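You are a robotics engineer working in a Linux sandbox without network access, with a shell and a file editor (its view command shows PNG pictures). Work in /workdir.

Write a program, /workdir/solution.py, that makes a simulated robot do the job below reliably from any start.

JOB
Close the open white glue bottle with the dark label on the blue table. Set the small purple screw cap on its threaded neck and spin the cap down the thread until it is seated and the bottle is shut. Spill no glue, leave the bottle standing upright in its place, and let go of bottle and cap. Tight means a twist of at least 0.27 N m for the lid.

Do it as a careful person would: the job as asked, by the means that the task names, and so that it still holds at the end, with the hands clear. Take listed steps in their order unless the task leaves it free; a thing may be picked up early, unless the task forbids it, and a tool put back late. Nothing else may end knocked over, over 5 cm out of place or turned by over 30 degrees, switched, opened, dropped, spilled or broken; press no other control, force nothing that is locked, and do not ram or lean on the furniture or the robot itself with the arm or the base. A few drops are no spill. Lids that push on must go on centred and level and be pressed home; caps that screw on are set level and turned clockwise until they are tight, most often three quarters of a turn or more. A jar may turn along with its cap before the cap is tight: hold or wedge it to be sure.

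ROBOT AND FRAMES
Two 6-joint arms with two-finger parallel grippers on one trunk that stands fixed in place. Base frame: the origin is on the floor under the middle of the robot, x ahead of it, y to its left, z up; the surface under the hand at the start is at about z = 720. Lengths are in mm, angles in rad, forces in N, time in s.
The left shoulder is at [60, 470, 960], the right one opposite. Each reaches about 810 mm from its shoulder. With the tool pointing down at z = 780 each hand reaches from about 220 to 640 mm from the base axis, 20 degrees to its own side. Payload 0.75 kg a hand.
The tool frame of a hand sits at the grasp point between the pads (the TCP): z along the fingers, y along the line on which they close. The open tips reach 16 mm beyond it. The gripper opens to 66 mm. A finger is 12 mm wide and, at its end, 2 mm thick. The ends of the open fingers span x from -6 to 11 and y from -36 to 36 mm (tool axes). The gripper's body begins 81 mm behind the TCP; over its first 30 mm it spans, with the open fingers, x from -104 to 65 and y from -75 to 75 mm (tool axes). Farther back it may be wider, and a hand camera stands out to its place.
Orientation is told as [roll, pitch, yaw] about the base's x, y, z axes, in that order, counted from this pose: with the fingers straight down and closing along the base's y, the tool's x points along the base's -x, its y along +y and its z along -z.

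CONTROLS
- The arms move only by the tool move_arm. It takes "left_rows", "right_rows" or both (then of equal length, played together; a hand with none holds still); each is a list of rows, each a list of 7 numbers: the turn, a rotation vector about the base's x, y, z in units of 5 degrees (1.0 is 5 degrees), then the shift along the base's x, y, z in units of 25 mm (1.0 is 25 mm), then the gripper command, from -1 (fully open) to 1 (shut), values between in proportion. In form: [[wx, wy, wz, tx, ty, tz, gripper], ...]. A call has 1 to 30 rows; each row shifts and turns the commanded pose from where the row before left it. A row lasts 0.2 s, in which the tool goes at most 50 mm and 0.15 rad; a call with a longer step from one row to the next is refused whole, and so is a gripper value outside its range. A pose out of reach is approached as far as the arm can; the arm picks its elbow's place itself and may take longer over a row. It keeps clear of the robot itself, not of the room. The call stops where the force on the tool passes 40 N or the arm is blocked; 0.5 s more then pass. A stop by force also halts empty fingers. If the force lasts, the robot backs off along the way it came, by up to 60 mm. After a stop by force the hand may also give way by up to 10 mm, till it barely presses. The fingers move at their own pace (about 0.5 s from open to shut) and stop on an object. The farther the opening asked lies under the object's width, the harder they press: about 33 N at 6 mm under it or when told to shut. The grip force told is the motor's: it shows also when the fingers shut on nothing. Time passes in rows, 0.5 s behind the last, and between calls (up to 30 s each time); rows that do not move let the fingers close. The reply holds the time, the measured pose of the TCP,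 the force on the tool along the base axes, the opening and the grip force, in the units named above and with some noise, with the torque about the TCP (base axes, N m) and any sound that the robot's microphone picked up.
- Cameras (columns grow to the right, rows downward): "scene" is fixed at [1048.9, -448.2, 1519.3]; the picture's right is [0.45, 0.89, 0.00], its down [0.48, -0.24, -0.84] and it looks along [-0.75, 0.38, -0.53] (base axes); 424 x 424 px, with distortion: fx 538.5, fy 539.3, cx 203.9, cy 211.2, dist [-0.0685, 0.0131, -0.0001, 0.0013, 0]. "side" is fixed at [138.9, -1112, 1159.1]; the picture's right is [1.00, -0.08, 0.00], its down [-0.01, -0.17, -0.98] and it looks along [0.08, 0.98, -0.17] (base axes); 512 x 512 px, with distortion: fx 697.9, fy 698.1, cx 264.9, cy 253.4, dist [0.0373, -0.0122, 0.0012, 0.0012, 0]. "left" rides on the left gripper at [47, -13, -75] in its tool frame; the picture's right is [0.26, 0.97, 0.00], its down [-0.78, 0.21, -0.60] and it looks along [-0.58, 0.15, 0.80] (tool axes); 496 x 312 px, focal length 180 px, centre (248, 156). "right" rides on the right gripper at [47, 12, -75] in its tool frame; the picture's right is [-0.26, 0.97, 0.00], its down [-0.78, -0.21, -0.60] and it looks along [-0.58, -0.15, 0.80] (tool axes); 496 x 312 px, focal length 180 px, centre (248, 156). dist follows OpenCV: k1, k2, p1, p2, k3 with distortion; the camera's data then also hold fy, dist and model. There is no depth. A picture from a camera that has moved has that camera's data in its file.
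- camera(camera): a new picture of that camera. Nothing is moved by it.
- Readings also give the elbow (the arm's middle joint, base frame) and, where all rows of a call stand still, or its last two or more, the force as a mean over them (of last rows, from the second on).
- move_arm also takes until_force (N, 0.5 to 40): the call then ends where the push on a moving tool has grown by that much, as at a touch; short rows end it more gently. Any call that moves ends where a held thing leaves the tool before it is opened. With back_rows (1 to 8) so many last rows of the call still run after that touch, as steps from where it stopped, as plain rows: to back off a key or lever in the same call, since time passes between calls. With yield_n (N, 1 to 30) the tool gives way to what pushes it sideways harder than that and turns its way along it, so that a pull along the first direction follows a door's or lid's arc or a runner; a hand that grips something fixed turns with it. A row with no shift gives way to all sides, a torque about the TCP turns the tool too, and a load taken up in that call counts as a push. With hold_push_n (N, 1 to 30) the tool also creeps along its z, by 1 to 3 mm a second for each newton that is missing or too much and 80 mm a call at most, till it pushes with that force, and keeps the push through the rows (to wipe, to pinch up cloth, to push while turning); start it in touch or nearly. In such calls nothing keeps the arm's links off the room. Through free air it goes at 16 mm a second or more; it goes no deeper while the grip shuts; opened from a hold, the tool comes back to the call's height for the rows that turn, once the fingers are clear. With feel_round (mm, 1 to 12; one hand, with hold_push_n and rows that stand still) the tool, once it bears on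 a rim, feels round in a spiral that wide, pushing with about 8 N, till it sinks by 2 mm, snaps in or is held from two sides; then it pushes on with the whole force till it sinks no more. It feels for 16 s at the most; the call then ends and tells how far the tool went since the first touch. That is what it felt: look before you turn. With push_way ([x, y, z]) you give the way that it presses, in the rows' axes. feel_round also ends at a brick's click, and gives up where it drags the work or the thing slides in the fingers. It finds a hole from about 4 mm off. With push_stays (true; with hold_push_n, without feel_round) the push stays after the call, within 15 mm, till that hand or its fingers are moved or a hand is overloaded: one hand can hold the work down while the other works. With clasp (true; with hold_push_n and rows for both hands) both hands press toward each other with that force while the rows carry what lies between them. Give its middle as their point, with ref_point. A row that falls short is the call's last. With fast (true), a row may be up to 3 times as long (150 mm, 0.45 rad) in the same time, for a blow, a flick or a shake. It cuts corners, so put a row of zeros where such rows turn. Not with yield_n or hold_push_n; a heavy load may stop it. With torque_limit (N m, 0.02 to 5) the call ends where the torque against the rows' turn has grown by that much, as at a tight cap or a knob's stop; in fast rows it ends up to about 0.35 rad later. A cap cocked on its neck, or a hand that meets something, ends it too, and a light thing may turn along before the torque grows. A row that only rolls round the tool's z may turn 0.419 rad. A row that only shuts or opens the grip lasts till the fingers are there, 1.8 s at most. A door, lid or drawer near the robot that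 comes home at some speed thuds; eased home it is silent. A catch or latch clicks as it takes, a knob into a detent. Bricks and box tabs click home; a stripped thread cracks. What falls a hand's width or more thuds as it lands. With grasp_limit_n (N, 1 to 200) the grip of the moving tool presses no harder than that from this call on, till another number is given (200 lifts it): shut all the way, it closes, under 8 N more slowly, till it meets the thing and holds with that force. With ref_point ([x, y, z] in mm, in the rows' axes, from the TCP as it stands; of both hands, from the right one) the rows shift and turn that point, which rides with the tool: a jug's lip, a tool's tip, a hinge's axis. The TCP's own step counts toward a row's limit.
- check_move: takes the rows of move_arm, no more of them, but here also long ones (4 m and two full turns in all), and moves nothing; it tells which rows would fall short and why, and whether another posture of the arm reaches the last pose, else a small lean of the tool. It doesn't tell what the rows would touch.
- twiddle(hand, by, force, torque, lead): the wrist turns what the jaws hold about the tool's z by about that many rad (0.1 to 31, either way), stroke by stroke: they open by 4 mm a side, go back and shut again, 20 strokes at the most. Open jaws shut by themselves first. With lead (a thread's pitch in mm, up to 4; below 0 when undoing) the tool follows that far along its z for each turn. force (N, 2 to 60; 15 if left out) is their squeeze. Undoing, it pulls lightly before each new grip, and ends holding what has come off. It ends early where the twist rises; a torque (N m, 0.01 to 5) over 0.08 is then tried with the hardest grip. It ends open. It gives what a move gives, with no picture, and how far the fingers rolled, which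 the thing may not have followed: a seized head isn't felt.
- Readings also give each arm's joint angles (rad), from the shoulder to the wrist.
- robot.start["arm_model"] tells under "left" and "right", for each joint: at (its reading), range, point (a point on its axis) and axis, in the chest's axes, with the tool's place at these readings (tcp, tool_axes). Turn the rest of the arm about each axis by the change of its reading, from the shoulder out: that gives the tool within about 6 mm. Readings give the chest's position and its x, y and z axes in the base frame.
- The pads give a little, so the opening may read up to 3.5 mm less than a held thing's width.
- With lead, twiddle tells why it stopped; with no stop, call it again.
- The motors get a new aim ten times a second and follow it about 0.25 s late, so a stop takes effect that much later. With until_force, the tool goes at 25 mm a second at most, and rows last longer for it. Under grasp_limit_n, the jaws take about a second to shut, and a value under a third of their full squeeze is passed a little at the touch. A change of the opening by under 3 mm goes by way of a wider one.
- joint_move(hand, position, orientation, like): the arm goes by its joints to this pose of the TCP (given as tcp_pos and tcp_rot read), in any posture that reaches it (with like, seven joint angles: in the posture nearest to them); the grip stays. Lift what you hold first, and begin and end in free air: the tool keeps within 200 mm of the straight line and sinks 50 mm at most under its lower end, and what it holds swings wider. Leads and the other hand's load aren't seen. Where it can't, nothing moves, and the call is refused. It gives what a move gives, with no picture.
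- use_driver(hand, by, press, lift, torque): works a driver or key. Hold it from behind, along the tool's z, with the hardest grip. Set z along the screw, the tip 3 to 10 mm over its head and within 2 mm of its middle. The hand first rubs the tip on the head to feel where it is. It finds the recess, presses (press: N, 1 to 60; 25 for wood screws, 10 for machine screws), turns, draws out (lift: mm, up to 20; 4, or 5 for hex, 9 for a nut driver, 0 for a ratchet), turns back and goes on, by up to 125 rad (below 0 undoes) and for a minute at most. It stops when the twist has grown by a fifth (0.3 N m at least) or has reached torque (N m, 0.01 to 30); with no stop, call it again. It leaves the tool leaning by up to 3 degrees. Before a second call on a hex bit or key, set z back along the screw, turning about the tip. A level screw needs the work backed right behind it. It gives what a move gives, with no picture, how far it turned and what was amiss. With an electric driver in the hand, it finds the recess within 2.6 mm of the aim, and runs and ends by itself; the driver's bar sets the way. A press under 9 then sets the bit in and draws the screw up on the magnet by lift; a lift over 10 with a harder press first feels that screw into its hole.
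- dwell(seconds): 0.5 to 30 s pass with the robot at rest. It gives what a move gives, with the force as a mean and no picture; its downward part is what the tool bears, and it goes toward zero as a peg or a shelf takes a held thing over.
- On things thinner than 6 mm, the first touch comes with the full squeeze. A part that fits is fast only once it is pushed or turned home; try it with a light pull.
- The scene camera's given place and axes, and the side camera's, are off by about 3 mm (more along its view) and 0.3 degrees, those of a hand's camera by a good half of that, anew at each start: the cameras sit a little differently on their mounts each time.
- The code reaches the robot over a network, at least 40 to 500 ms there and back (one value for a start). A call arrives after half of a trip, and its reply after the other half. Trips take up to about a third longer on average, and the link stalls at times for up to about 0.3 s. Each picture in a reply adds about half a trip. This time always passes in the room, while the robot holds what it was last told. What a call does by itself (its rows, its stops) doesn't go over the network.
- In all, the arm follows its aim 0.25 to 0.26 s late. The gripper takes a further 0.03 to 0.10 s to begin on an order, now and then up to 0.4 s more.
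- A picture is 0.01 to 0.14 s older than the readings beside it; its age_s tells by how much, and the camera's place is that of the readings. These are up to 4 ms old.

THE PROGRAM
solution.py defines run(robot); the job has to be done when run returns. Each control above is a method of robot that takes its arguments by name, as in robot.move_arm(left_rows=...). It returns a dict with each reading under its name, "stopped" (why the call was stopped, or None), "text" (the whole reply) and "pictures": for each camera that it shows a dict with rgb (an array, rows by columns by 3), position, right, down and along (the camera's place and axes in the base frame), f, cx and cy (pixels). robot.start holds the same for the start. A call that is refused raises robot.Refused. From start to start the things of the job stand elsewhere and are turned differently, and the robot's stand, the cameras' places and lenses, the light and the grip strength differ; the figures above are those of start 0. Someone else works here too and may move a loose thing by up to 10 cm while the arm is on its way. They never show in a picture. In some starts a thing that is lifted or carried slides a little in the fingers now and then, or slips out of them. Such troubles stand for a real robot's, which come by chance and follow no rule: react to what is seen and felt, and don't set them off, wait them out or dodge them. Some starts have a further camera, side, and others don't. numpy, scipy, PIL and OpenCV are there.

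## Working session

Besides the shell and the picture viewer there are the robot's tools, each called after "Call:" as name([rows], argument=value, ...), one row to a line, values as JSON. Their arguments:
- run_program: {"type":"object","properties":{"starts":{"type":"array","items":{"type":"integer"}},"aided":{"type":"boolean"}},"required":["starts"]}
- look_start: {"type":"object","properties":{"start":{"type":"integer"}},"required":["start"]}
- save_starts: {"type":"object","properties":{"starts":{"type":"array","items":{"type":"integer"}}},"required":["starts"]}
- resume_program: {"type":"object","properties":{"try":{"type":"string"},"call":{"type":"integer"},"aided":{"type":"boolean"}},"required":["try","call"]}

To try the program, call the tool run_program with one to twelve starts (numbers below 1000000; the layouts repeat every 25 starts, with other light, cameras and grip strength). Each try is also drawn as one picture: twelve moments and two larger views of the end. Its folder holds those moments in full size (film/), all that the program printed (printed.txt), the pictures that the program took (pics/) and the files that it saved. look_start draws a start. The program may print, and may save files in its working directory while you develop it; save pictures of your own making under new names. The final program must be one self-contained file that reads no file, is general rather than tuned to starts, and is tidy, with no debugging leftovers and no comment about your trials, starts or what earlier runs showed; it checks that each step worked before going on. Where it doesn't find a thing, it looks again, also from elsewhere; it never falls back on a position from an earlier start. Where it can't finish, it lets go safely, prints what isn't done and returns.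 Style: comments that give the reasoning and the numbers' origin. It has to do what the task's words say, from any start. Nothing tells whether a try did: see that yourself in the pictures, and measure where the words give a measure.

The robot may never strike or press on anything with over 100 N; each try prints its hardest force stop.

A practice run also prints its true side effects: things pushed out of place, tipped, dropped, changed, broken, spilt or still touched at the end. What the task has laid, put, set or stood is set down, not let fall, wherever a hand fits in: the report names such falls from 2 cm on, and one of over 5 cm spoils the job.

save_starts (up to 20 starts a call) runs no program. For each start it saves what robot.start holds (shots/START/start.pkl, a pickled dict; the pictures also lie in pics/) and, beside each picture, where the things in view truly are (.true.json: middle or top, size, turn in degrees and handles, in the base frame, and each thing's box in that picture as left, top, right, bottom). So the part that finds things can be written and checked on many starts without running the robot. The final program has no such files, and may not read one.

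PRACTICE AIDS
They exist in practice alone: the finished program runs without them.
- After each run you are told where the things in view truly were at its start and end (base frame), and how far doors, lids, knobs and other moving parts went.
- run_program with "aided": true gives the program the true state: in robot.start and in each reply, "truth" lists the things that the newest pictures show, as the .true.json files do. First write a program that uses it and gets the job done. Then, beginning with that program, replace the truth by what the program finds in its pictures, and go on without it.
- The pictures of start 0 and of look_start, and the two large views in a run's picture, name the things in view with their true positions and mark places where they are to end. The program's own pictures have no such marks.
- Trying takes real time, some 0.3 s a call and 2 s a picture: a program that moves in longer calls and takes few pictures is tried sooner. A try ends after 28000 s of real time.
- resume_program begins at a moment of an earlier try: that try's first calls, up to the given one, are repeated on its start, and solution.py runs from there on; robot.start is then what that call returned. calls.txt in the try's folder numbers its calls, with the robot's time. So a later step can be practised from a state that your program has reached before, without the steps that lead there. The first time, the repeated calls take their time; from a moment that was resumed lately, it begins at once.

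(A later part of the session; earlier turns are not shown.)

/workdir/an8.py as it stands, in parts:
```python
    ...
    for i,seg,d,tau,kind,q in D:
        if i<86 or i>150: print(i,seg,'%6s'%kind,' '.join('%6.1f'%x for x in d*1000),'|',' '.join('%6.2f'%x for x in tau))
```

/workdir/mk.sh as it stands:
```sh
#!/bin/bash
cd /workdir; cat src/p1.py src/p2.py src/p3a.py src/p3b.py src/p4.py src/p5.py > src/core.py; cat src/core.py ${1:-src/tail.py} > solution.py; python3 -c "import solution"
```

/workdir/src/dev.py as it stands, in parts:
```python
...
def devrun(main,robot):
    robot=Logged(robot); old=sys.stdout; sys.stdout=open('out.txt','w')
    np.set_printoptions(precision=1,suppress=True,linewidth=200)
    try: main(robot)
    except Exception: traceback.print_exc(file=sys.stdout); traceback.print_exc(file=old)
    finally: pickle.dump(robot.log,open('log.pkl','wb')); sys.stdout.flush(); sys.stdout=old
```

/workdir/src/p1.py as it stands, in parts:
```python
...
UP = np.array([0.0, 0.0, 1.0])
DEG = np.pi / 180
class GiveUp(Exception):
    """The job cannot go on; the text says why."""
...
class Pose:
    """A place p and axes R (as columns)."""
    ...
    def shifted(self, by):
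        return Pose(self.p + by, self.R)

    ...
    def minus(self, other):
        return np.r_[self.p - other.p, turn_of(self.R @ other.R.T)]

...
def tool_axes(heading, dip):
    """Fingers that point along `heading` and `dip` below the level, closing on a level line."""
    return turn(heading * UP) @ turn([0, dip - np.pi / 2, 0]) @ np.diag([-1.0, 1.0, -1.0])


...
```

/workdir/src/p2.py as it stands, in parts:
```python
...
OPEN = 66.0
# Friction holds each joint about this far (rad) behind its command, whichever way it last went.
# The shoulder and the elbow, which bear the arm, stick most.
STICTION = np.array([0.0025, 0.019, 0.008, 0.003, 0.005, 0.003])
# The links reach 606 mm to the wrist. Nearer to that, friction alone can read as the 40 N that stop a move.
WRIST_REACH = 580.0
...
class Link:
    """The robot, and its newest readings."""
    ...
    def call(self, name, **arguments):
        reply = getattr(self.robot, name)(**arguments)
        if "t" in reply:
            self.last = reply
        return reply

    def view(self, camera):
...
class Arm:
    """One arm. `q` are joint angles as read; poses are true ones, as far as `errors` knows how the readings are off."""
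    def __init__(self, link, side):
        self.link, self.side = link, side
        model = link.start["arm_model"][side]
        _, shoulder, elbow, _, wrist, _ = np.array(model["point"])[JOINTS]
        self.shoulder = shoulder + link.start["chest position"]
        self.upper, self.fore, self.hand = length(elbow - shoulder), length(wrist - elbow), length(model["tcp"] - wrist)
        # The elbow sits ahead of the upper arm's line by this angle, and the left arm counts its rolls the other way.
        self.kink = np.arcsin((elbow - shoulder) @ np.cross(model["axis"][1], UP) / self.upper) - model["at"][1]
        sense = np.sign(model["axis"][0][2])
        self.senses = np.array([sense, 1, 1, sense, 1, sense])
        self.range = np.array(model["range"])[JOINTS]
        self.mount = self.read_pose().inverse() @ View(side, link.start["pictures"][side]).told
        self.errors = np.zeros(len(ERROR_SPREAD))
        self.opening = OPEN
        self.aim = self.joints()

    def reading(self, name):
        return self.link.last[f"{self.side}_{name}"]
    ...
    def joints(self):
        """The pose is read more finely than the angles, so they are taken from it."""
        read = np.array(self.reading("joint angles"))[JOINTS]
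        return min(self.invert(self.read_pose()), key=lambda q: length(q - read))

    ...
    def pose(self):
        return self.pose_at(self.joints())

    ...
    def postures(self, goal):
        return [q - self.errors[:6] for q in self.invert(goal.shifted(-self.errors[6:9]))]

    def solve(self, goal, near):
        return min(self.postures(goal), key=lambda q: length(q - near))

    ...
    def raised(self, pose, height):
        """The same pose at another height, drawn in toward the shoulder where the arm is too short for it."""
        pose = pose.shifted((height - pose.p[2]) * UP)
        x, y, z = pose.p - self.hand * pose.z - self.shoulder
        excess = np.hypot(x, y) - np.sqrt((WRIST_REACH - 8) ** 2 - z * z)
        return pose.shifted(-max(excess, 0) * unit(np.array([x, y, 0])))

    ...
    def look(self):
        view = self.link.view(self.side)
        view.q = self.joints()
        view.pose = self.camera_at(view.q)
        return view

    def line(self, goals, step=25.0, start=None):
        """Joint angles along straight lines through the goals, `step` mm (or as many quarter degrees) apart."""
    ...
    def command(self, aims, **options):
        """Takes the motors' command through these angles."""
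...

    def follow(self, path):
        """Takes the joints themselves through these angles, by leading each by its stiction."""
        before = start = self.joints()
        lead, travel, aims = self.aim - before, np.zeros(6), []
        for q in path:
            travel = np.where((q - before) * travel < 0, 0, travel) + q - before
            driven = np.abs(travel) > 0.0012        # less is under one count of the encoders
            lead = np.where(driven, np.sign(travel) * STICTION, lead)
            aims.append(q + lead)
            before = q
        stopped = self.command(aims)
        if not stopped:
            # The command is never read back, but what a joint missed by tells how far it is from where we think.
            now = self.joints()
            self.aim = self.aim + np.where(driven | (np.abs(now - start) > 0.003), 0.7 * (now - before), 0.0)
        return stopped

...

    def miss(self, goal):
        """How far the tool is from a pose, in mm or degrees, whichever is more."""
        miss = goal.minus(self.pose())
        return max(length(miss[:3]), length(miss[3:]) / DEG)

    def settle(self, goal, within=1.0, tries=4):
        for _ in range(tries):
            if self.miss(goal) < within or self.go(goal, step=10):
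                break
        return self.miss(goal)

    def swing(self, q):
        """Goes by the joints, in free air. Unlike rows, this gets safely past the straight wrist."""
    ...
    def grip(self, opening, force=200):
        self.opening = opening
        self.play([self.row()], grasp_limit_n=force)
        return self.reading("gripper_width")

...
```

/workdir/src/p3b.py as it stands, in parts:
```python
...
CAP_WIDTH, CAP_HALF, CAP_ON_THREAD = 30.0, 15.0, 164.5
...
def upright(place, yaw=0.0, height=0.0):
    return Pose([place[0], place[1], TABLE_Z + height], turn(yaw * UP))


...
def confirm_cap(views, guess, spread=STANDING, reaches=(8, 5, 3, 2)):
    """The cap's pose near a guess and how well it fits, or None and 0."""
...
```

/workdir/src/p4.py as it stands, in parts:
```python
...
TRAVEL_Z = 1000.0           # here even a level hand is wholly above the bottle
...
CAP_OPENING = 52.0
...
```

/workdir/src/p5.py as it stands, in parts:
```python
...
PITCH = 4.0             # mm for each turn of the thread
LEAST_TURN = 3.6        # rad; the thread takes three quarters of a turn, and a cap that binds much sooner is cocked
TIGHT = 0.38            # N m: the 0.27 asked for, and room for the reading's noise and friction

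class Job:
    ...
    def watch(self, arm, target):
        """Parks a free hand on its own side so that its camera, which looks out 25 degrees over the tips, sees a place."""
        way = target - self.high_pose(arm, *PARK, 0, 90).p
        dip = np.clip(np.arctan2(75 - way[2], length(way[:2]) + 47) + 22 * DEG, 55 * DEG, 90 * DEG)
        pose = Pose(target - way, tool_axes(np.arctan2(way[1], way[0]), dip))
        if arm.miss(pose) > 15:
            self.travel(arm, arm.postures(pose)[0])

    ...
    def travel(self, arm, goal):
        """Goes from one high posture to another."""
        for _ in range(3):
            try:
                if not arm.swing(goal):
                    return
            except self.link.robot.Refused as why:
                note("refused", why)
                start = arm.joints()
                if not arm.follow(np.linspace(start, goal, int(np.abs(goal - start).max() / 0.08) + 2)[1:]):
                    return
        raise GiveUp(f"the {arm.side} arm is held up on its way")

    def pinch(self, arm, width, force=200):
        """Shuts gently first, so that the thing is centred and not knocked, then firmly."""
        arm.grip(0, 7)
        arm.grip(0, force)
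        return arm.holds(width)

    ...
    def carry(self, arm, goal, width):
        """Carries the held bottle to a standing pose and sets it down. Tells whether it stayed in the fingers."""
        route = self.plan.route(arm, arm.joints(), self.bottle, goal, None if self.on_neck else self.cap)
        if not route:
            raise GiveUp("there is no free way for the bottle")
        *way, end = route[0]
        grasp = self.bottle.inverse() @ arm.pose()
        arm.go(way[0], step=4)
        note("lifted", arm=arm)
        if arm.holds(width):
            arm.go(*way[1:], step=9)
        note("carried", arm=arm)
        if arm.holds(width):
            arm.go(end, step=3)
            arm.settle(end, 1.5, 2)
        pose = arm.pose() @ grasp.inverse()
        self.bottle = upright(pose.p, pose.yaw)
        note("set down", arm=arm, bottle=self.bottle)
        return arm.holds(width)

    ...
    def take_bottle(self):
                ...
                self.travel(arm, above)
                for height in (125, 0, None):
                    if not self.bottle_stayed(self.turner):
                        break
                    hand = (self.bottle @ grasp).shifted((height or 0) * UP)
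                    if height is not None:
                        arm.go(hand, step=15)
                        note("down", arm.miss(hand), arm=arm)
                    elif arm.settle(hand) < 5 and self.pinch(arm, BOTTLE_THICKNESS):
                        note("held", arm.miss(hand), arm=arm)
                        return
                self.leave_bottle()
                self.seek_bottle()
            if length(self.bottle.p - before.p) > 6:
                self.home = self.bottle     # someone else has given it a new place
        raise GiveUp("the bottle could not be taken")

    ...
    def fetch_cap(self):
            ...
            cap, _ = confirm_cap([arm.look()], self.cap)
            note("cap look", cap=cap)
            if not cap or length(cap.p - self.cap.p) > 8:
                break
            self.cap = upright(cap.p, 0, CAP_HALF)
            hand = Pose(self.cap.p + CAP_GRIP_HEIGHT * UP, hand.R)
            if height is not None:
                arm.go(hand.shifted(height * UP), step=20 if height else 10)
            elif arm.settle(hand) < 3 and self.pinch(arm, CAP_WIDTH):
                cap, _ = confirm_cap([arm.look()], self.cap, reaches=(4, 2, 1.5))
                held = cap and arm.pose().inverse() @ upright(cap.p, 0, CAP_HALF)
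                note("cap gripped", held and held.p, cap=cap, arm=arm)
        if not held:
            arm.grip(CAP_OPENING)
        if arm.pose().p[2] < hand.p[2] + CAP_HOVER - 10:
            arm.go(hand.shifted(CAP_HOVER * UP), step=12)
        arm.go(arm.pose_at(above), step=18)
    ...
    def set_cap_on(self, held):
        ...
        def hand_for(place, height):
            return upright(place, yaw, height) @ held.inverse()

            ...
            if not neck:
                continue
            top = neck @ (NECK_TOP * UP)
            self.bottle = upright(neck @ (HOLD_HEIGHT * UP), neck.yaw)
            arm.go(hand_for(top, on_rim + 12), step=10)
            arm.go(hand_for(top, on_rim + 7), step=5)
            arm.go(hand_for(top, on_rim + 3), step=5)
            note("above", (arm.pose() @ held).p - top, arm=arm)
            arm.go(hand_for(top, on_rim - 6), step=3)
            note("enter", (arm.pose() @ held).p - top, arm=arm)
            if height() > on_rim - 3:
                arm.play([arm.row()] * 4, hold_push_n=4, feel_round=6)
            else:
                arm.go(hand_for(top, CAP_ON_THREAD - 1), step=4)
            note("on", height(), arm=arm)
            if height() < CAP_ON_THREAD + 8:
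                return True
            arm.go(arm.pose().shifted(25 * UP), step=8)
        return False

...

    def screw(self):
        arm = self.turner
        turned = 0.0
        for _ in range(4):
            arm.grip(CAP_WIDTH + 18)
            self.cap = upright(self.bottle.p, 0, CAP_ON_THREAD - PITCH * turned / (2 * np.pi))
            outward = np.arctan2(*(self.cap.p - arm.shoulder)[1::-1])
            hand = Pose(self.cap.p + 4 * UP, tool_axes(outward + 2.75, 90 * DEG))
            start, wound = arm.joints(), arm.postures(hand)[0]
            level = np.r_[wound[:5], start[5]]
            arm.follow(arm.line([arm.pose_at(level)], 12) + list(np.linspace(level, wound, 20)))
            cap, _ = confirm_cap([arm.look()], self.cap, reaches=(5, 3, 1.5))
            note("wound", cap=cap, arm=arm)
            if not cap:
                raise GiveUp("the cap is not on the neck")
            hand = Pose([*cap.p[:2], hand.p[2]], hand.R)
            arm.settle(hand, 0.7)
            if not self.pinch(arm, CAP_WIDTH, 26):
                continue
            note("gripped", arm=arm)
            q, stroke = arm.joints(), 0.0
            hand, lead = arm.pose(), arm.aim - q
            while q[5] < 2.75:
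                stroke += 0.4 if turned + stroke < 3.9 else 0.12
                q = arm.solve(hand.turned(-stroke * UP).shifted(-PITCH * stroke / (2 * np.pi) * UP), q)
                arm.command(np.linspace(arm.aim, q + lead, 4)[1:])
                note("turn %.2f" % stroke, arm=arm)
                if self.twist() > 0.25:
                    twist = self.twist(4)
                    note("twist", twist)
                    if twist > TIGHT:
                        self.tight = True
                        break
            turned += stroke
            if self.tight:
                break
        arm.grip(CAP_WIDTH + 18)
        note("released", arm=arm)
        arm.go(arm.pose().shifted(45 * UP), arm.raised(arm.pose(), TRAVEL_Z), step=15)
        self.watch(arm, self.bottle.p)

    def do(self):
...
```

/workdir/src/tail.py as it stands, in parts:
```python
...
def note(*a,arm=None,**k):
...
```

```bash
cd /workdir && sed -i 's/if i<86 or i>150: print/if side in sys.argv[2:] and i>=int(sys.argv[2]): print/' an8.py && python3 an8.py 006 52 right | cut -c1-62 | tail -32; for r in 007 009 010; do echo == $r;  python3 an8.py $r 0 right | cut -c1-62 | head -32; done
```

```text
left
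right
52 0           7.9    7.7   -9.1  -15.1  -14.9   15.0 |   0.41
54 0           7.1   12.1  -17.8  -22.8    2.4   14.0 |   0.08
55 0           6.4   12.9  -23.7  -20.6    5.2   15.0 |   0.52
56 0           5.2   13.1  -26.6  -14.1    5.6    6.5 |  -0.32
57 0           4.6    7.8  -17.7  -15.5    0.5   12.6 |   0.05
58 0           5.9    9.3   -5.0  -24.3   -6.5   20.5 |  -0.40
60 0           6.0    9.7   -7.5  -18.9   -3.1   15.3 |  -0.20
62 0           3.3  -40.3    0.0  -15.3   -1.2   12.8 |  -0.23
64 0           6.8  -56.6   19.9  -19.5  -24.6   12.2 |  -0.36
66 0           8.6  -39.8    9.4  -17.9   -8.8   11.1 |  -0.37
68 0           4.8    3.8   12.2  -14.7  -14.8    6.8 |  -0.34
69 0           5.7    4.5   -6.8  -13.5   -8.9    5.2 |   0.19
70 0           6.4    4.6   -5.7  -11.5   -4.1   10.4 |  -0.53
71 0           7.2    4.6   -4.2  -13.6  -14.3   14.9 |   0.73
72 0           8.0    4.8   10.9  -12.5  -12.4   14.4 |  -0.05
76 0           7.7    3.9   10.5  -12.3  -13.1   14.2 |   0.53
== 007
== 009
== 010Traceback (most recent call last):
  File "/workdir/an8.py", line 12, in <module>
    arm=Arm(link,side)
  File "/workdir/src/core.py", line 337, in __init__
    self.mount = self.read_pose().inverse() @ View(side, link.start["pictures"][side]).told
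                                                         ~~~~~~~~~~~~~~~~~~~~~~^^^^^^
KeyError: 'left'
Traceback (most recent call last):
  File "/workdir/an8.py", line 12, in <module>
    arm=Arm(link,side)
  File "/workdir/src/core.py", line 337, in __init__
    self.mount = self.read_pose().inverse() @ View(side, link.start["pictures"][side]).told
                                                         ~~~~~~~~~~~~~~~~~~~~~~^^^^^^
KeyError: 'left'
Traceback (most recent call last):
  File "/workdir/an8.py", line 12, in <module>
    arm=Arm(link,side)
  File "/workdir/src/core.py", line 337, in __init__
    self.mount = self.read_pose().inverse() @ View(side, link.start["pictures"][side]).told
                                                         ~~~~~~~~~~~~~~~~~~~~~~^^^^^^
KeyError: 'left'
```

```bash
cd /workdir && cat > src/x4.py <<'EOF'

import sys,time; sys.path.insert(0,'/workdir/src')
from dev import devrun
def main(robot):
    link=Link(robot); arm=Arm(link,'right')
    def mv(dz,n=3,dx=0,**k):
        r=link.call('move_arm',right_rows=[[0,0,0,dx/25/n,0,dz/25/n,-1]]*n+[[0,0,0,0,0,0,-1]],**k)
        print(k,[l for l in r['text'].split('\n') if not l.startswith(('left_','right_','chest','t:'))])
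    def updown():
        mv(-35,6); mv(-6); mv(35,6); mv(6)
    q=arm.postures(Pose([380,-200,1060],tool_axes(0,90*DEG)))[0]
    arm.swing(q); updown()
    mv(0,3,hold_push_n=3); updown()
    arm.swing(q); updown()
    mv(-40,8,until_force=2); updown()
    arm.swing(q); mv(-35,6)
    mv(40,8,until_force=2); updown()
    arm.swing(q); updown()
    mv(0,3,hold_push_n=3,feel_round=4); mv(50,6); updown()
    arm.swing(q); updown()
    mv(0,12,dx=250); mv(0,6,dx=-120); updown()
def run(robot): devrun(main,robot)
EOF
./mk.sh src/x4.py
```

```text
(no output)
```

Call:
run_program(starts=[10], aided=true)

```text
start 10: the program ran to its end; ended at 99 s after 49 calls; force stops 0; side effects: none; picture: runs/012_start10/film.png
truly, at the start (base frame, mm): glue bottle middle [568.0, 71.0, 806.0], turned -41.0 degrees; lid middle [460.0, -70.0, 735.0], turned -180.0 degrees; cleaner spray trigger middle [570.0, -339.0, 900.0], turned to -0.0 degrees (shut 0.0, open 20.0); cleaner spray middle [570.0, -370.0, 832.0], turned -90.0 degrees
truly, at the end (base frame, mm): glue bottle middle [568.0, 71.0, 806.0], turned -41.0 degrees; cleaner spray trigger middle [570.0, -339.0, 900.0], turned to -0.0 degrees (shut 0.0, open 20.0); lid middle [460.0, -70.0, 735.0], turned -180.0 degrees; cleaner spray middle [570.0, -370.0, 832.0], turned -90.0 degrees
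truly, parts that move: cleaner spray trigger turns from 0 (shut) to 20 (open) degrees: -0 at the start, -0 to -0 on the way, -0 at the end
```

```bash
cd /workdir && grep -v '^{} \[\]' runs/012*/out.txt | cut -c1-330; python3 an8.py 012 0 right | cut -c1-76
```

```text
{} ["right joints allow a turn about the tool's z of: [2.269, -3.665]"]
{} ["right joints allow a turn about the tool's z of: [2.269, -3.665]"]
{} ["right joints allow a turn about the tool's z of: [2.269, -3.665]"]
{} ["right joints allow a turn about the tool's z of: [2.269, -3.665]"]
{'hold_push_n': 3} ["right joints allow a turn about the tool's z of: [2.269, -3.665]"]
{} ["right joints allow a turn about the tool's z of: [2.269, -3.665]"]
{} ["right joints allow a turn about the tool's z of: [2.269, -3.665]"]
{} ["right joints allow a turn about the tool's z of: [2.269, -3.665]"]
{} ["right joints allow a turn about the tool's z of: [2.269, -3.665]"]
{} ["right joints allow a turn about the tool's z of: [2.269, -3.665]"]
{} ["right joints allow a turn about the tool's z of: [2.269, -3.665]"]
{} ["right joints allow a turn about the tool's z of: [2.269, -3.665]"]
{} ["right joints allow a turn about the tool's z of: [2.269, -3.665]"]
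   #16 STOPPED move_arm stopped in row 2 (right hand): the force on the tool changed by as much as was asked; the commanded pose now lies on the row's line, as far along as the tool got
   #16 move_arm {'stopped in row 2 (right hand)': "the force on the tool changed by as much as was asked; the commanded pose now lies on the row's line, as far along as the tool got"}
{'until_force': 2} ["right joints allow a turn about the tool's z of: [2.269, -3.665]", "stopped in row 2 (right hand): the force on the tool changed by as much as was asked; the commanded pose now lies on the row's line, as far along as the tool got"]
{} ["right joints allow a turn about the tool's z of: [2.269, -3.665]"]
{} ["right joints allow a turn about the tool's z of: [2.269, -3.665]"]
{} ["right joints allow a turn about the tool's z of: [2.269, -3.665]"]
{} ["right joints allow a turn about the tool's z of: [2.269, -3.665]"]
{} ["right joints allow a turn about the tool's z of: [2.269, -3.665]"]
   #23 STOPPED move_arm stopped in row 3 (right hand): the force on the tool changed by as much as was asked; the commanded pose now lies on the row's line, as far along as the tool got
   #23 move_arm {'stopped in row 3 (right hand)': "the force on the tool changed by as much as was asked; the commanded pose now lies on the row's line, as far along as the tool got"}
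{'until_force': 2} ["right joints allow a turn about the tool's z of: [2.269, -3.665]", "stopped in row 3 (right hand): the force on the tool changed by as much as was asked; the commanded pose now lies on the row's line, as far along as the tool got"]
{} ["right joints allow a turn about the tool's z of: [2.269, -3.665]"]
{} ["right joints allow a turn about the tool's z of: [2.269, -3.665]"]
{} ["right joints allow a turn about the tool's z of: [2.269, -3.665]"]
{} ["right joints allow a turn about the tool's z of: [2.269, -3.665]"]
{} ["right joints allow a turn about the tool's z of: [2.269, -3.665]"]
{} ["right joints allow a turn about the tool's z of: [2.269, -3.665]"]
{} ["right joints allow a turn about the tool's z of: [2.269, -3.665]"]
{} ["right joints allow a turn about the tool's z of: [2.269, -3.665]"]
{'hold_push_n': 3, 'feel_round': 4} ["right joints allow a turn about the tool's z of: [2.269, -3.665]"]
{} ["right joints allow a turn about the tool's z of: [2.269, -3.665]"]
{} ["right joints allow a turn about the tool's z of: [2.269, -3.665]"]
{} ["right joints allow a turn about the tool's z of: [2.269, -3.665]"]
{} ["right joints allow a turn about the tool's z of: [2.269, -3.665]"]
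{} ["right joints allow a turn about the tool's z of: [2.269, -3.665]"]
{} ["right joints allow a turn about the tool's z of: [2.269, -3.665]"]
{} ["right joints allow a turn about the tool's z of: [2.269, -3.665]"]
{} ["right joints allow a turn about the tool's z of: [2.269, -3.665]"]
{} ["right joints allow a turn about the tool's z of: [2.269, -3.665]"]
   #44 move_arm {'right hand out of reach, approached as far as the arm can': 'row 7 (row 7: the arm is stretched; short by 11.0 mm and 0.0 rad)'}
{} ['right hand out of reach, approached as far as the arm can: row 7 (row 7: the arm is stretched; short by 11.0 mm and 0.0 rad)', "right joints allow a turn about the tool's z of: [2.443, -3.491]"]
{} ["right joints allow a turn about the tool's z of: [2.269, -3.665]"]
{} ["right joints allow a turn about the tool's z of: [2.269, -3.665]"]
{} ["right joints allow a turn about the tool's z of: [2.269, -3.665]"]
{} ["right joints allow a turn about the tool's z of: [2.269, -3.665]"]
{} ["right joints allow a turn about the tool's z of: [2.269, -3.665]"]
left
right
0 0           0.0    0.0    0.0    0.0    0.0    0.0 |   0.00  -0.43  -0.45 
1 1  swing   -5.9  -37.9  -18.4    2.3   11.1   -3.3 |   0.01  -3.33  -2.13 
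2 1          -3.2  -32.0   -3.0    1.5   -0.4   -1.0 |  -0.33   0.39   4.41 
3 1          -3.1  -30.8   -0.1    1.4   -3.1   -0.9 |  -0.02   0.68   4.55 
4 1          -3.7  -32.9  -17.2    2.9    7.0   -1.2 |  -0.42  -3.13  -2.41 
5 1          -3.4  -31.8  -21.0    2.9    9.8   -0.9 |  -0.34  -3.14  -2.71 
6 2  reset    0.0    0.0    0.0    0.0    0.0    0.0 |  -0.58   0.71   4.96 
7 2           0.6    9.0   -3.3   -0.6    1.4    0.6 |  -0.07   1.14   4.58 
8 2           1.1   11.4   -7.2   -0.6    2.8    1.1 |  -0.03   1.00   3.71 
9 2           0.3    2.0  -12.3    0.2    7.4    0.3 |   0.09  -3.03  -3.14 
10 2          -0.0    2.8  -14.8    0.5    6.3    0.1 |  -0.09  -2.96  -3.00
11 3  swing   -1.0  -27.9  -19.2    1.9    8.9    1.4 |  -0.15  -2.95  -3.10
12 3          -1.1  -26.7   -1.0    2.5   -1.9    1.0 |  -0.31   1.33   4.87
13 3          -1.0  -24.9    0.8    2.5   -5.4    1.0 |   0.00   0.88   4.23
14 3          -0.7  -26.1  -16.0    1.6    6.7    1.6 |   0.13  -2.65  -3.11
15 3          -0.5  -25.0  -15.6    1.6    5.2    1.8 |  -0.04  -2.77  -3.35
16 4  reset    0.0    0.0    0.0    0.0    0.0    0.0 |  -0.28  -0.00   0.61
17 4           1.2    6.8   -5.9   -2.6    5.3    1.3 |  -0.00   1.59   3.89
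18 4           1.6    7.9   -6.1   -2.6    4.4    1.8 |  -0.21   1.67   3.79
19 4           1.2    0.9  -20.7   -2.2   12.6    1.3 |  -0.18  -2.47  -3.38
20 4           1.3    2.8  -24.5   -2.2   14.4    1.3 |  -0.01  -2.72  -3.27
21 5  swing   -0.6  -23.3  -12.9    2.2    3.0    1.8 |  -0.34  -2.75  -3.83
22 5          -0.4  -23.2    5.1    1.5   -8.0   -0.3 |   0.00   1.47   4.09
23 6  reset    0.0    0.0    0.0    0.0    0.0    0.0 |  -0.03   1.56   3.68
24 6           0.8   16.0   -9.2   -0.3    5.3    0.8 |   0.40   2.13   2.62
25 6          -0.1   19.1   -8.6    1.0    3.0   -0.4 |  -0.07   2.50   2.68
26 6           0.6    0.8  -18.1   -0.1   10.8    2.7 |  -0.08  -2.43  -4.32
27 6           0.4   -0.3  -24.3    0.3   13.9    2.5 |   0.07  -2.41  -3.53
28 7  swing   -0.1  -24.1  -14.5    0.1    4.5    2.1 |  -0.20  -2.53  -3.38
29 7           0.4  -23.3    1.9    0.3   -6.2    2.6 |  -0.39   1.54   4.38
30 7           0.7  -20.9    5.9   -0.1   -8.4    2.9 |  -0.19   1.16   3.63
31 7          -0.3  -24.2   -8.7    0.6    0.9    2.0 |   0.13  -2.73  -4.23
32 7          -0.2  -21.9  -12.2    0.6    2.2    2.1 |   0.41  -2.33  -3.72
33 8  reset    0.0    0.0    0.0    0.0    0.0    0.0 |  -0.21   1.83   1.46
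34 8          -0.3  -22.4  -14.6   -0.5    9.9    2.0 |   0.00  -2.80  -3.47
35 8           0.1   -8.9   -2.7   -0.0    3.7    0.2 |  -0.02   1.90   3.25
36 8          -0.4   -6.1   -1.1    0.4    3.0   -0.5 |   0.30   2.02   3.14
37 8          -0.4  -21.3  -10.0   -0.7    7.1    1.9 |   0.00  -2.75  -3.78
38 8          -0.9  -20.7  -14.9   -0.7   11.4    1.4 |  -0.04  -2.21  -3.46
39 9  swing   -1.0  -25.2  -17.0   -0.4    6.0    1.3 |  -0.17  -2.53  -3.22
40 9           0.6  -23.4    5.0    0.0   -6.5    2.7 |  -0.32   1.46   3.79
41 9          -0.4  -23.4    7.4    0.0   -8.8    1.7 |   0.14   1.54   3.83
42 9          -0.3  -25.1  -16.0   -0.4    5.0    2.0 |  -0.36  -2.25  -3.07
43 9          -0.8  -23.9  -17.4   -0.4    5.1    1.5 |  -0.02  -2.72  -3.54
44 10  reset    0.0    0.0    0.0    0.0    0.0    0.0 |   0.03  -0.19  -0.8
45 10           8.1  -41.7   16.7    3.5  -11.0   10.8 |   0.57   0.72   5.7
46 10           5.5  -35.1   14.7    3.1  -12.8    7.8 |   0.45   0.57   5.5
47 10           4.6  -32.9   13.6    3.5  -11.6    6.7 |   0.44   0.77   5.3
48 10           4.8  -35.5    0.8    2.2   -2.9    8.4 |   0.05  -3.37  -2.8
49 10           4.4  -33.6    5.5    3.1   -5.1    9.0 |   0.14  -3.69  -3.4
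```

```bash
cd /workdir && cp -r src src_v1 && python3 - <<'EOF'
import re
p=open('src/p2.py').read()
p=p.replace('''# Friction holds each joint about this far (rad) behind its command, whichever way it last went.
# The shoulder and the elbow, which bear the arm, stick most.
STICTION = np.array([0.0025, 0.019, 0.008, 0.003, 0.005, 0.003])
''','''# A joint only moves once its command is this far (rad) from it, downward and upward in its reading: friction
# sets the band's width and sag its middle. The shoulder and the elbow, which bear the arm, are worst.
LEAD = np.array([[-3, -43, -16, -3, -9, -4], [3, -3, 3, 3, 4, 4]]) / 1000
LEAD_SPREAD = np.array([3, 22, 8, 3, 6, 3]) / 1000     # how much posture and load change that
''')
p=p.replace('''        self.aim = self.joints()

    def reading''','''        self.lead = LEAD.copy()
        self.aim = self.joints()    # the motors' command, which is never read back: we keep count of it

    def reading''')
a=p.index('    def follow'); b=p.index('    def miss')
p=p[:a]+'''    def follow(self, path, touching=False):
        """Takes the joints themselves through these angles, by leading each past its friction."""
        before = self.joints()
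        lead, travel, aims = self.aim - before, np.zeros(6), []
        for q in path:
            travel = np.where((q - before) * travel < 0, 0, travel) + q - before
            driven = np.array([-travel, travel]) > 0.0012       # less is under one count of the encoders
            lead = np.select(driven, self.lead, lead)
            aims.append(q + lead)
            before = q
        stopped = self.command(aims)
        if not (stopped or touching):
            self.lead += 0.7 * driven * (self.aim - self.joints() - self.lead)
            self.lead = self.lead.clip(LEAD - LEAD_SPREAD, LEAD + LEAD_SPREAD)
        return stopped

    def go(self, *goals, step=25.0, touching=False):
        return self.follow(self.line(goals, step), touching)

'''+p[b:]
open('src/p2.py','w').write(p)

p=open('src/p5.py').read()
p=p.replace('''        arm.go(way[0], step=4)
        note("lifted", arm=arm)
''','''        for _ in range(3):
            if arm.pose().p[2] < way[0].p[2] - 4:
                arm.go(way[0], step=4)
                note("lifted", arm=arm)
''')
p=p.replace('''            arm.go(end, step=3)
            arm.settle(end, 1.5, 2)
''','''            arm.go(end.shifted(4 * UP), step=3)
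            for _ in range(3):
                if arm.pose().p[2] > end.p[2] + 1:
                    arm.go(end, step=3)
''')
p=p.replace("elif arm.settle(hand) < 5 and","elif arm.settle(hand, 2) < 5 and").replace("elif arm.settle(hand) < 3 and","elif arm.settle(hand, 2) < 4 and")
a=p.index('    def screw'); b=p.index('    def do(')
p=p[:a]+'''    def screw(self):
        arm = self.turner
        turned = 0.0
        for _ in range(4):
            arm.grip(CAP_OPENING)
            self.cap = upright(self.bottle.p, 0, CAP_ON_THREAD - PITCH * min(turned, 4.7) / (2 * np.pi))
            outward = np.arctan2(*(self.cap.p - arm.shoulder)[1::-1])
            hand = Pose(self.cap.p + 4 * UP, tool_axes(outward + 2.75, 90 * DEG))
            arm.go(arm.pose().shifted(40 * UP), step=12, touching=True)
            self.travel(arm, arm.postures(hand.shifted(45 * UP))[0])
            arm.go(hand.shifted(12 * UP), step=10)
            cap, _ = confirm_cap([arm.look()], self.cap, reaches=(5, 3, 1.5))
            note("wound", cap=cap, arm=arm)
            if not cap:
                raise GiveUp("the cap is not on the neck")
            hand = Pose([*cap.p[:2], hand.p[2]], hand.R)
            arm.go(hand.shifted(5 * UP), step=5)
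            arm.go(hand, step=5)
            note("at cap", hand.minus(arm.pose())[:3], arm=arm)
            if not self.pinch(arm, CAP_WIDTH, 26):
                continue
            note("gripped", arm=arm)
            q, stroke, hand = arm.joints(), 0.0, arm.pose()
            arm.go(hand.shifted(-3 * UP), touching=True)
            lead = arm.aim - q
            note("pressed", arm=arm)
            while q[5] < 2.75:
                stroke += 0.8 if turned + stroke < 3.9 else 0.15
                aims = []
                for angle in np.linspace(q[5] * 0 + stroke - (0.8 if turned + stroke < 4.01 else 0.15), stroke, 7)[1:]:
                    q = arm.solve(hand.turned(-angle * UP).shifted(-PITCH * angle / (2 * np.pi) * UP), q)
                    aims.append(q + lead)
                arm.command(aims)
                note("turn %.2f" % stroke, arm=arm)
                if self.twist() > 0.25:
                    twist = self.twist(3)
                    note("twist", twist)
                    if twist > TIGHT:
                        self.tight = True
                        break
            turned += stroke
            if self.tight:
                break
        arm.grip(CAP_OPENING)
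        note("released", arm=arm)
        arm.go(arm.pose().shifted(45 * UP), arm.raised(arm.pose(), TRAVEL_Z), step=15)
        self.watch(arm, self.bottle.p)

'''+p[b:]
p=p.replace("arm.go(hand_for(top, on_rim - 6), step=3)","arm.go(hand_for(top, on_rim - 6), step=3, touching=True)").replace("arm.go(hand_for(top, CAP_ON_THREAD - 1), step=4)","arm.go(hand_for(top, CAP_ON_THREAD - 1), step=4, touching=True)")
p=p.replace('''feel_round=6)
''','''feel_round=6)
                arm.aim = arm.joints()
''')
p=p.replace("TIGHT = 0.38 ","TIGHT = 0.42 ")
open('src/p5.py','w').write(p)

p=open('src/dev.py').read()
p=p.replace('''            return r
        return f''','''            s.events(r)
            return r
        return f
    def events(s,r):
        seen=s.__dict__.setdefault('seen',{})
        for t in r.get('truth',[]):
            if t['name'] not in('lid','glue bottle'): continue
            c=np.array(t['centre'],float); old=seen.get(t['name'])
            held=any(r.get(a+'_finger_force',0)>4 and r[a+'_gripper_width']>15 and np.linalg.norm(c-r[a+'_tcp_pos'])<110 for a in('left','right'))
            if old is not None and not held and (np.linalg.norm(c-old[0])>6 or abs(t['tilt']-old[1])>8): print('   #%d EVENT'%(len(s.log)-1),t['name'],old[0],'->',c,'y',t['yaw'],'t',t['tilt'],'at t=',r.get('t'))
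            seen[t['name']]=(c,t['tilt'])''')
open('src/dev.py','w').write(p)
EOF
./mk.sh
```

```text
(no output)
```

Call:
run_program(starts=[0,1,2,3,4,5], aided=true)

```text
start 0: the program ran to its end; ended at 240 s after 161 calls; force stops 0; side effects: none; picture: runs/013_start0/film.png
truly, at the start (base frame, mm): glue bottle middle [324.0, -25.0, 806.0], turned 37.0 degrees; cleaner spray trigger middle [470.0, -389.0, 900.0], turned to -0.0 degrees (shut 0.0, open 20.0); cleaner spray middle [470.0, -420.0, 832.0], turned -90.0 degrees; lid middle [360.0, -120.0, 735.0], turned -180.0 degrees; ankle boot middle [588.0, 260.0, 772.0], turned -179.0 degrees; bar of soap middle [460.0, -545.0, 735.0], turned -90.0 degrees
truly, at the end (base frame, mm): glue bottle middle [323.0, -25.0, 806.0], turned 34.0 degrees; cleaner spray trigger middle [470.0, -389.0, 900.0], turned to -0.0 degrees (shut 0.0, open 20.0); lid middle [323.0, -25.0, 882.0], turned -144.0 degrees; cleaner spray middle [470.0, -420.0, 832.0], turned -90.0 degrees; ankle boot middle [588.0, 260.0, 772.0], turned -179.0 degrees; ankle boot middle [598.0, 364.0, 772.0], turned 180.0 degrees
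truly, parts that move: cleaner spray trigger turns from 0 (shut) to 20 (open) degrees: -0 at the start, -0 to -0 on the way, -0 at the end

start 1: the program ran to its end; ended at 173 s after 113 calls; force stops 0; side effects: none; picture: runs/013_start1/film.png
truly, at the start (base frame, mm): glue bottle middle [463.0, 99.0, 806.0], turned 10.0 degrees; lid middle [460.0, -120.0, 735.0], turned 180.0 degrees
truly, at the end (base frame, mm): glue bottle middle [463.0, 100.0, 806.0], turned 9.0 degrees; lid middle [463.0, 100.0, 882.0], turned -4.0 degrees; cleaner spray trigger middle [570.0, -390.0, 900.0], turned to -0.0 degrees (shut 0.0, open 20.0); cleaner spray middle [570.0, -420.0, 832.0], turned -90.0 degrees
truly, parts that move: cleaner spray trigger turns from 0 (shut) to 20 (open) degrees: -0 at the start, -0 to -0 on the way, -0 at the end

start 2: the program ran to its end; ended at 242 s after 172 calls; force stops 0; side effects: none; picture: runs/013_start2/film.png
truly, at the start (base frame, mm): glue bottle middle [329.0, 148.0, 806.0], turned 6.0 degrees; lid middle [460.0, -70.0, 735.0], turned -180.0 degrees; cleaner spray trigger middle [570.0, -339.0, 900.0], turned to -0.0 degrees (shut 0.0, open 20.0); cleaner spray middle [570.0, -370.0, 832.0], turned -90.0 degrees
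truly, at the end (base frame, mm): glue bottle middle [328.0, 148.0, 806.0], turned 4.0 degrees; lid middle [328.0, 148.0, 882.0], turned -11.0 degrees; cleaner spray trigger middle [570.0, -339.0, 900.0], turned to -0.0 degrees (shut 0.0, open 20.0); cleaner spray middle [570.0, -370.0, 832.0], turned -90.0 degrees
truly, parts that move: cleaner spray trigger turns from 0 (shut) to 20 (open) degrees: -0 at the start, -0 to -0 on the way, -0 at the end

start 3: the program ran to its end; ended at 232 s after 173 calls; force stops 0; side effects: none; picture: runs/013_start3/film.png
truly, at the start (base frame, mm): glue bottle middle [395.0, 142.0, 806.0], turned -178.0 degrees; lid middle [410.0, -70.0, 735.0], turned -180.0 degrees; cleaner spray trigger middle [520.0, -339.0, 900.0], turned to -0.0 degrees (shut 0.0, open 20.0); cleaner spray middle [520.0, -370.0, 832.0], turned -90.0 degrees; ankle boot middle [638.0, 310.0, 772.0], turned -179.0 degrees; ankle boot middle [648.0, 414.0, 772.0], turned 180.0 degrees
truly, at the end (base frame, mm): glue bottle middle [392.0, 143.0, 806.0], turned 180.0 degrees; lid middle [392.0, 143.0, 882.0], turned 14.0 degrees; cleaner spray trigger middle [520.0, -339.0, 900.0], turned to -0.0 degrees (shut 0.0, open 20.0); cleaner spray middle [520.0, -370.0, 832.0], turned -90.0 degrees
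truly, parts that move: cleaner spray trigger turns from 0 (shut) to 20 (open) degrees: -0 at the start, -0 to -0 on the way, -0 at the end

start 4: the program ran to its end; ended at 329 s after 190 calls; force stops 0; side effects: none; picture: runs/013_start4/film.png
truly, at the start (base frame, mm): glue bottle middle [500.0, 130.0, 806.0], turned -145.0 degrees; lid middle [460.0, -70.0, 735.0], turned 180.0 degrees; cleaner spray trigger middle [570.0, -340.0, 900.0], turned to -0.0 degrees (shut 0.0, open 20.0); cleaner spray middle [570.0, -370.0, 832.0], turned -90.0 degrees
truly, at the end (base frame, mm): glue bottle middle [499.0, 130.0, 806.0], turned -144.0 degrees; lid middle [499.0, 130.0, 882.0], turned 14.0 degrees; cleaner spray trigger middle [570.0, -340.0, 900.0], turned to -0.0 degrees (shut 0.0, open 20.0); cleaner spray middle [570.0, -370.0, 832.0], turned -90.0 degrees
truly, parts that move: cleaner spray trigger turns from 0 (shut) to 20 (open) degrees: -0 at the start, -0 to -0 on the way, -0 at the end

start 5: the program ran to its end; ended at 214 s after 163 calls; force stops 0; side effects: none; picture: runs/013_start5/film.png
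truly, at the start (base frame, mm): glue bottle middle [313.0, -1.0, 806.0], turned 22.0 degrees; cleaner spray trigger middle [520.0, -389.0, 900.0], turned to -0.0 degrees (shut 0.0, open 20.0); cleaner spray middle [520.0, -420.0, 832.0], turned -90.0 degrees; lid middle [410.0, -120.0, 735.0], turned -180.0 degrees; ankle boot middle [638.0, 260.0, 772.0], turned -179.0 degrees
truly, at the end (base frame, mm): glue bottle middle [312.0, 0.0, 806.0], turned 19.0 degrees; lid middle [312.0, 0.0, 882.0], turned -152.0 degrees; cleaner spray trigger middle [520.0, -389.0, 900.0], turned to -0.0 degrees (shut 0.0, open 20.0); cleaner spray middle [520.0, -420.0, 832.0], turned -90.0 degrees
truly, parts that move: cleaner spray trigger turns from 0 (shut) to 20 (open) degrees: -0 at the start, -0 to -0 on the way, -0 at the end
```

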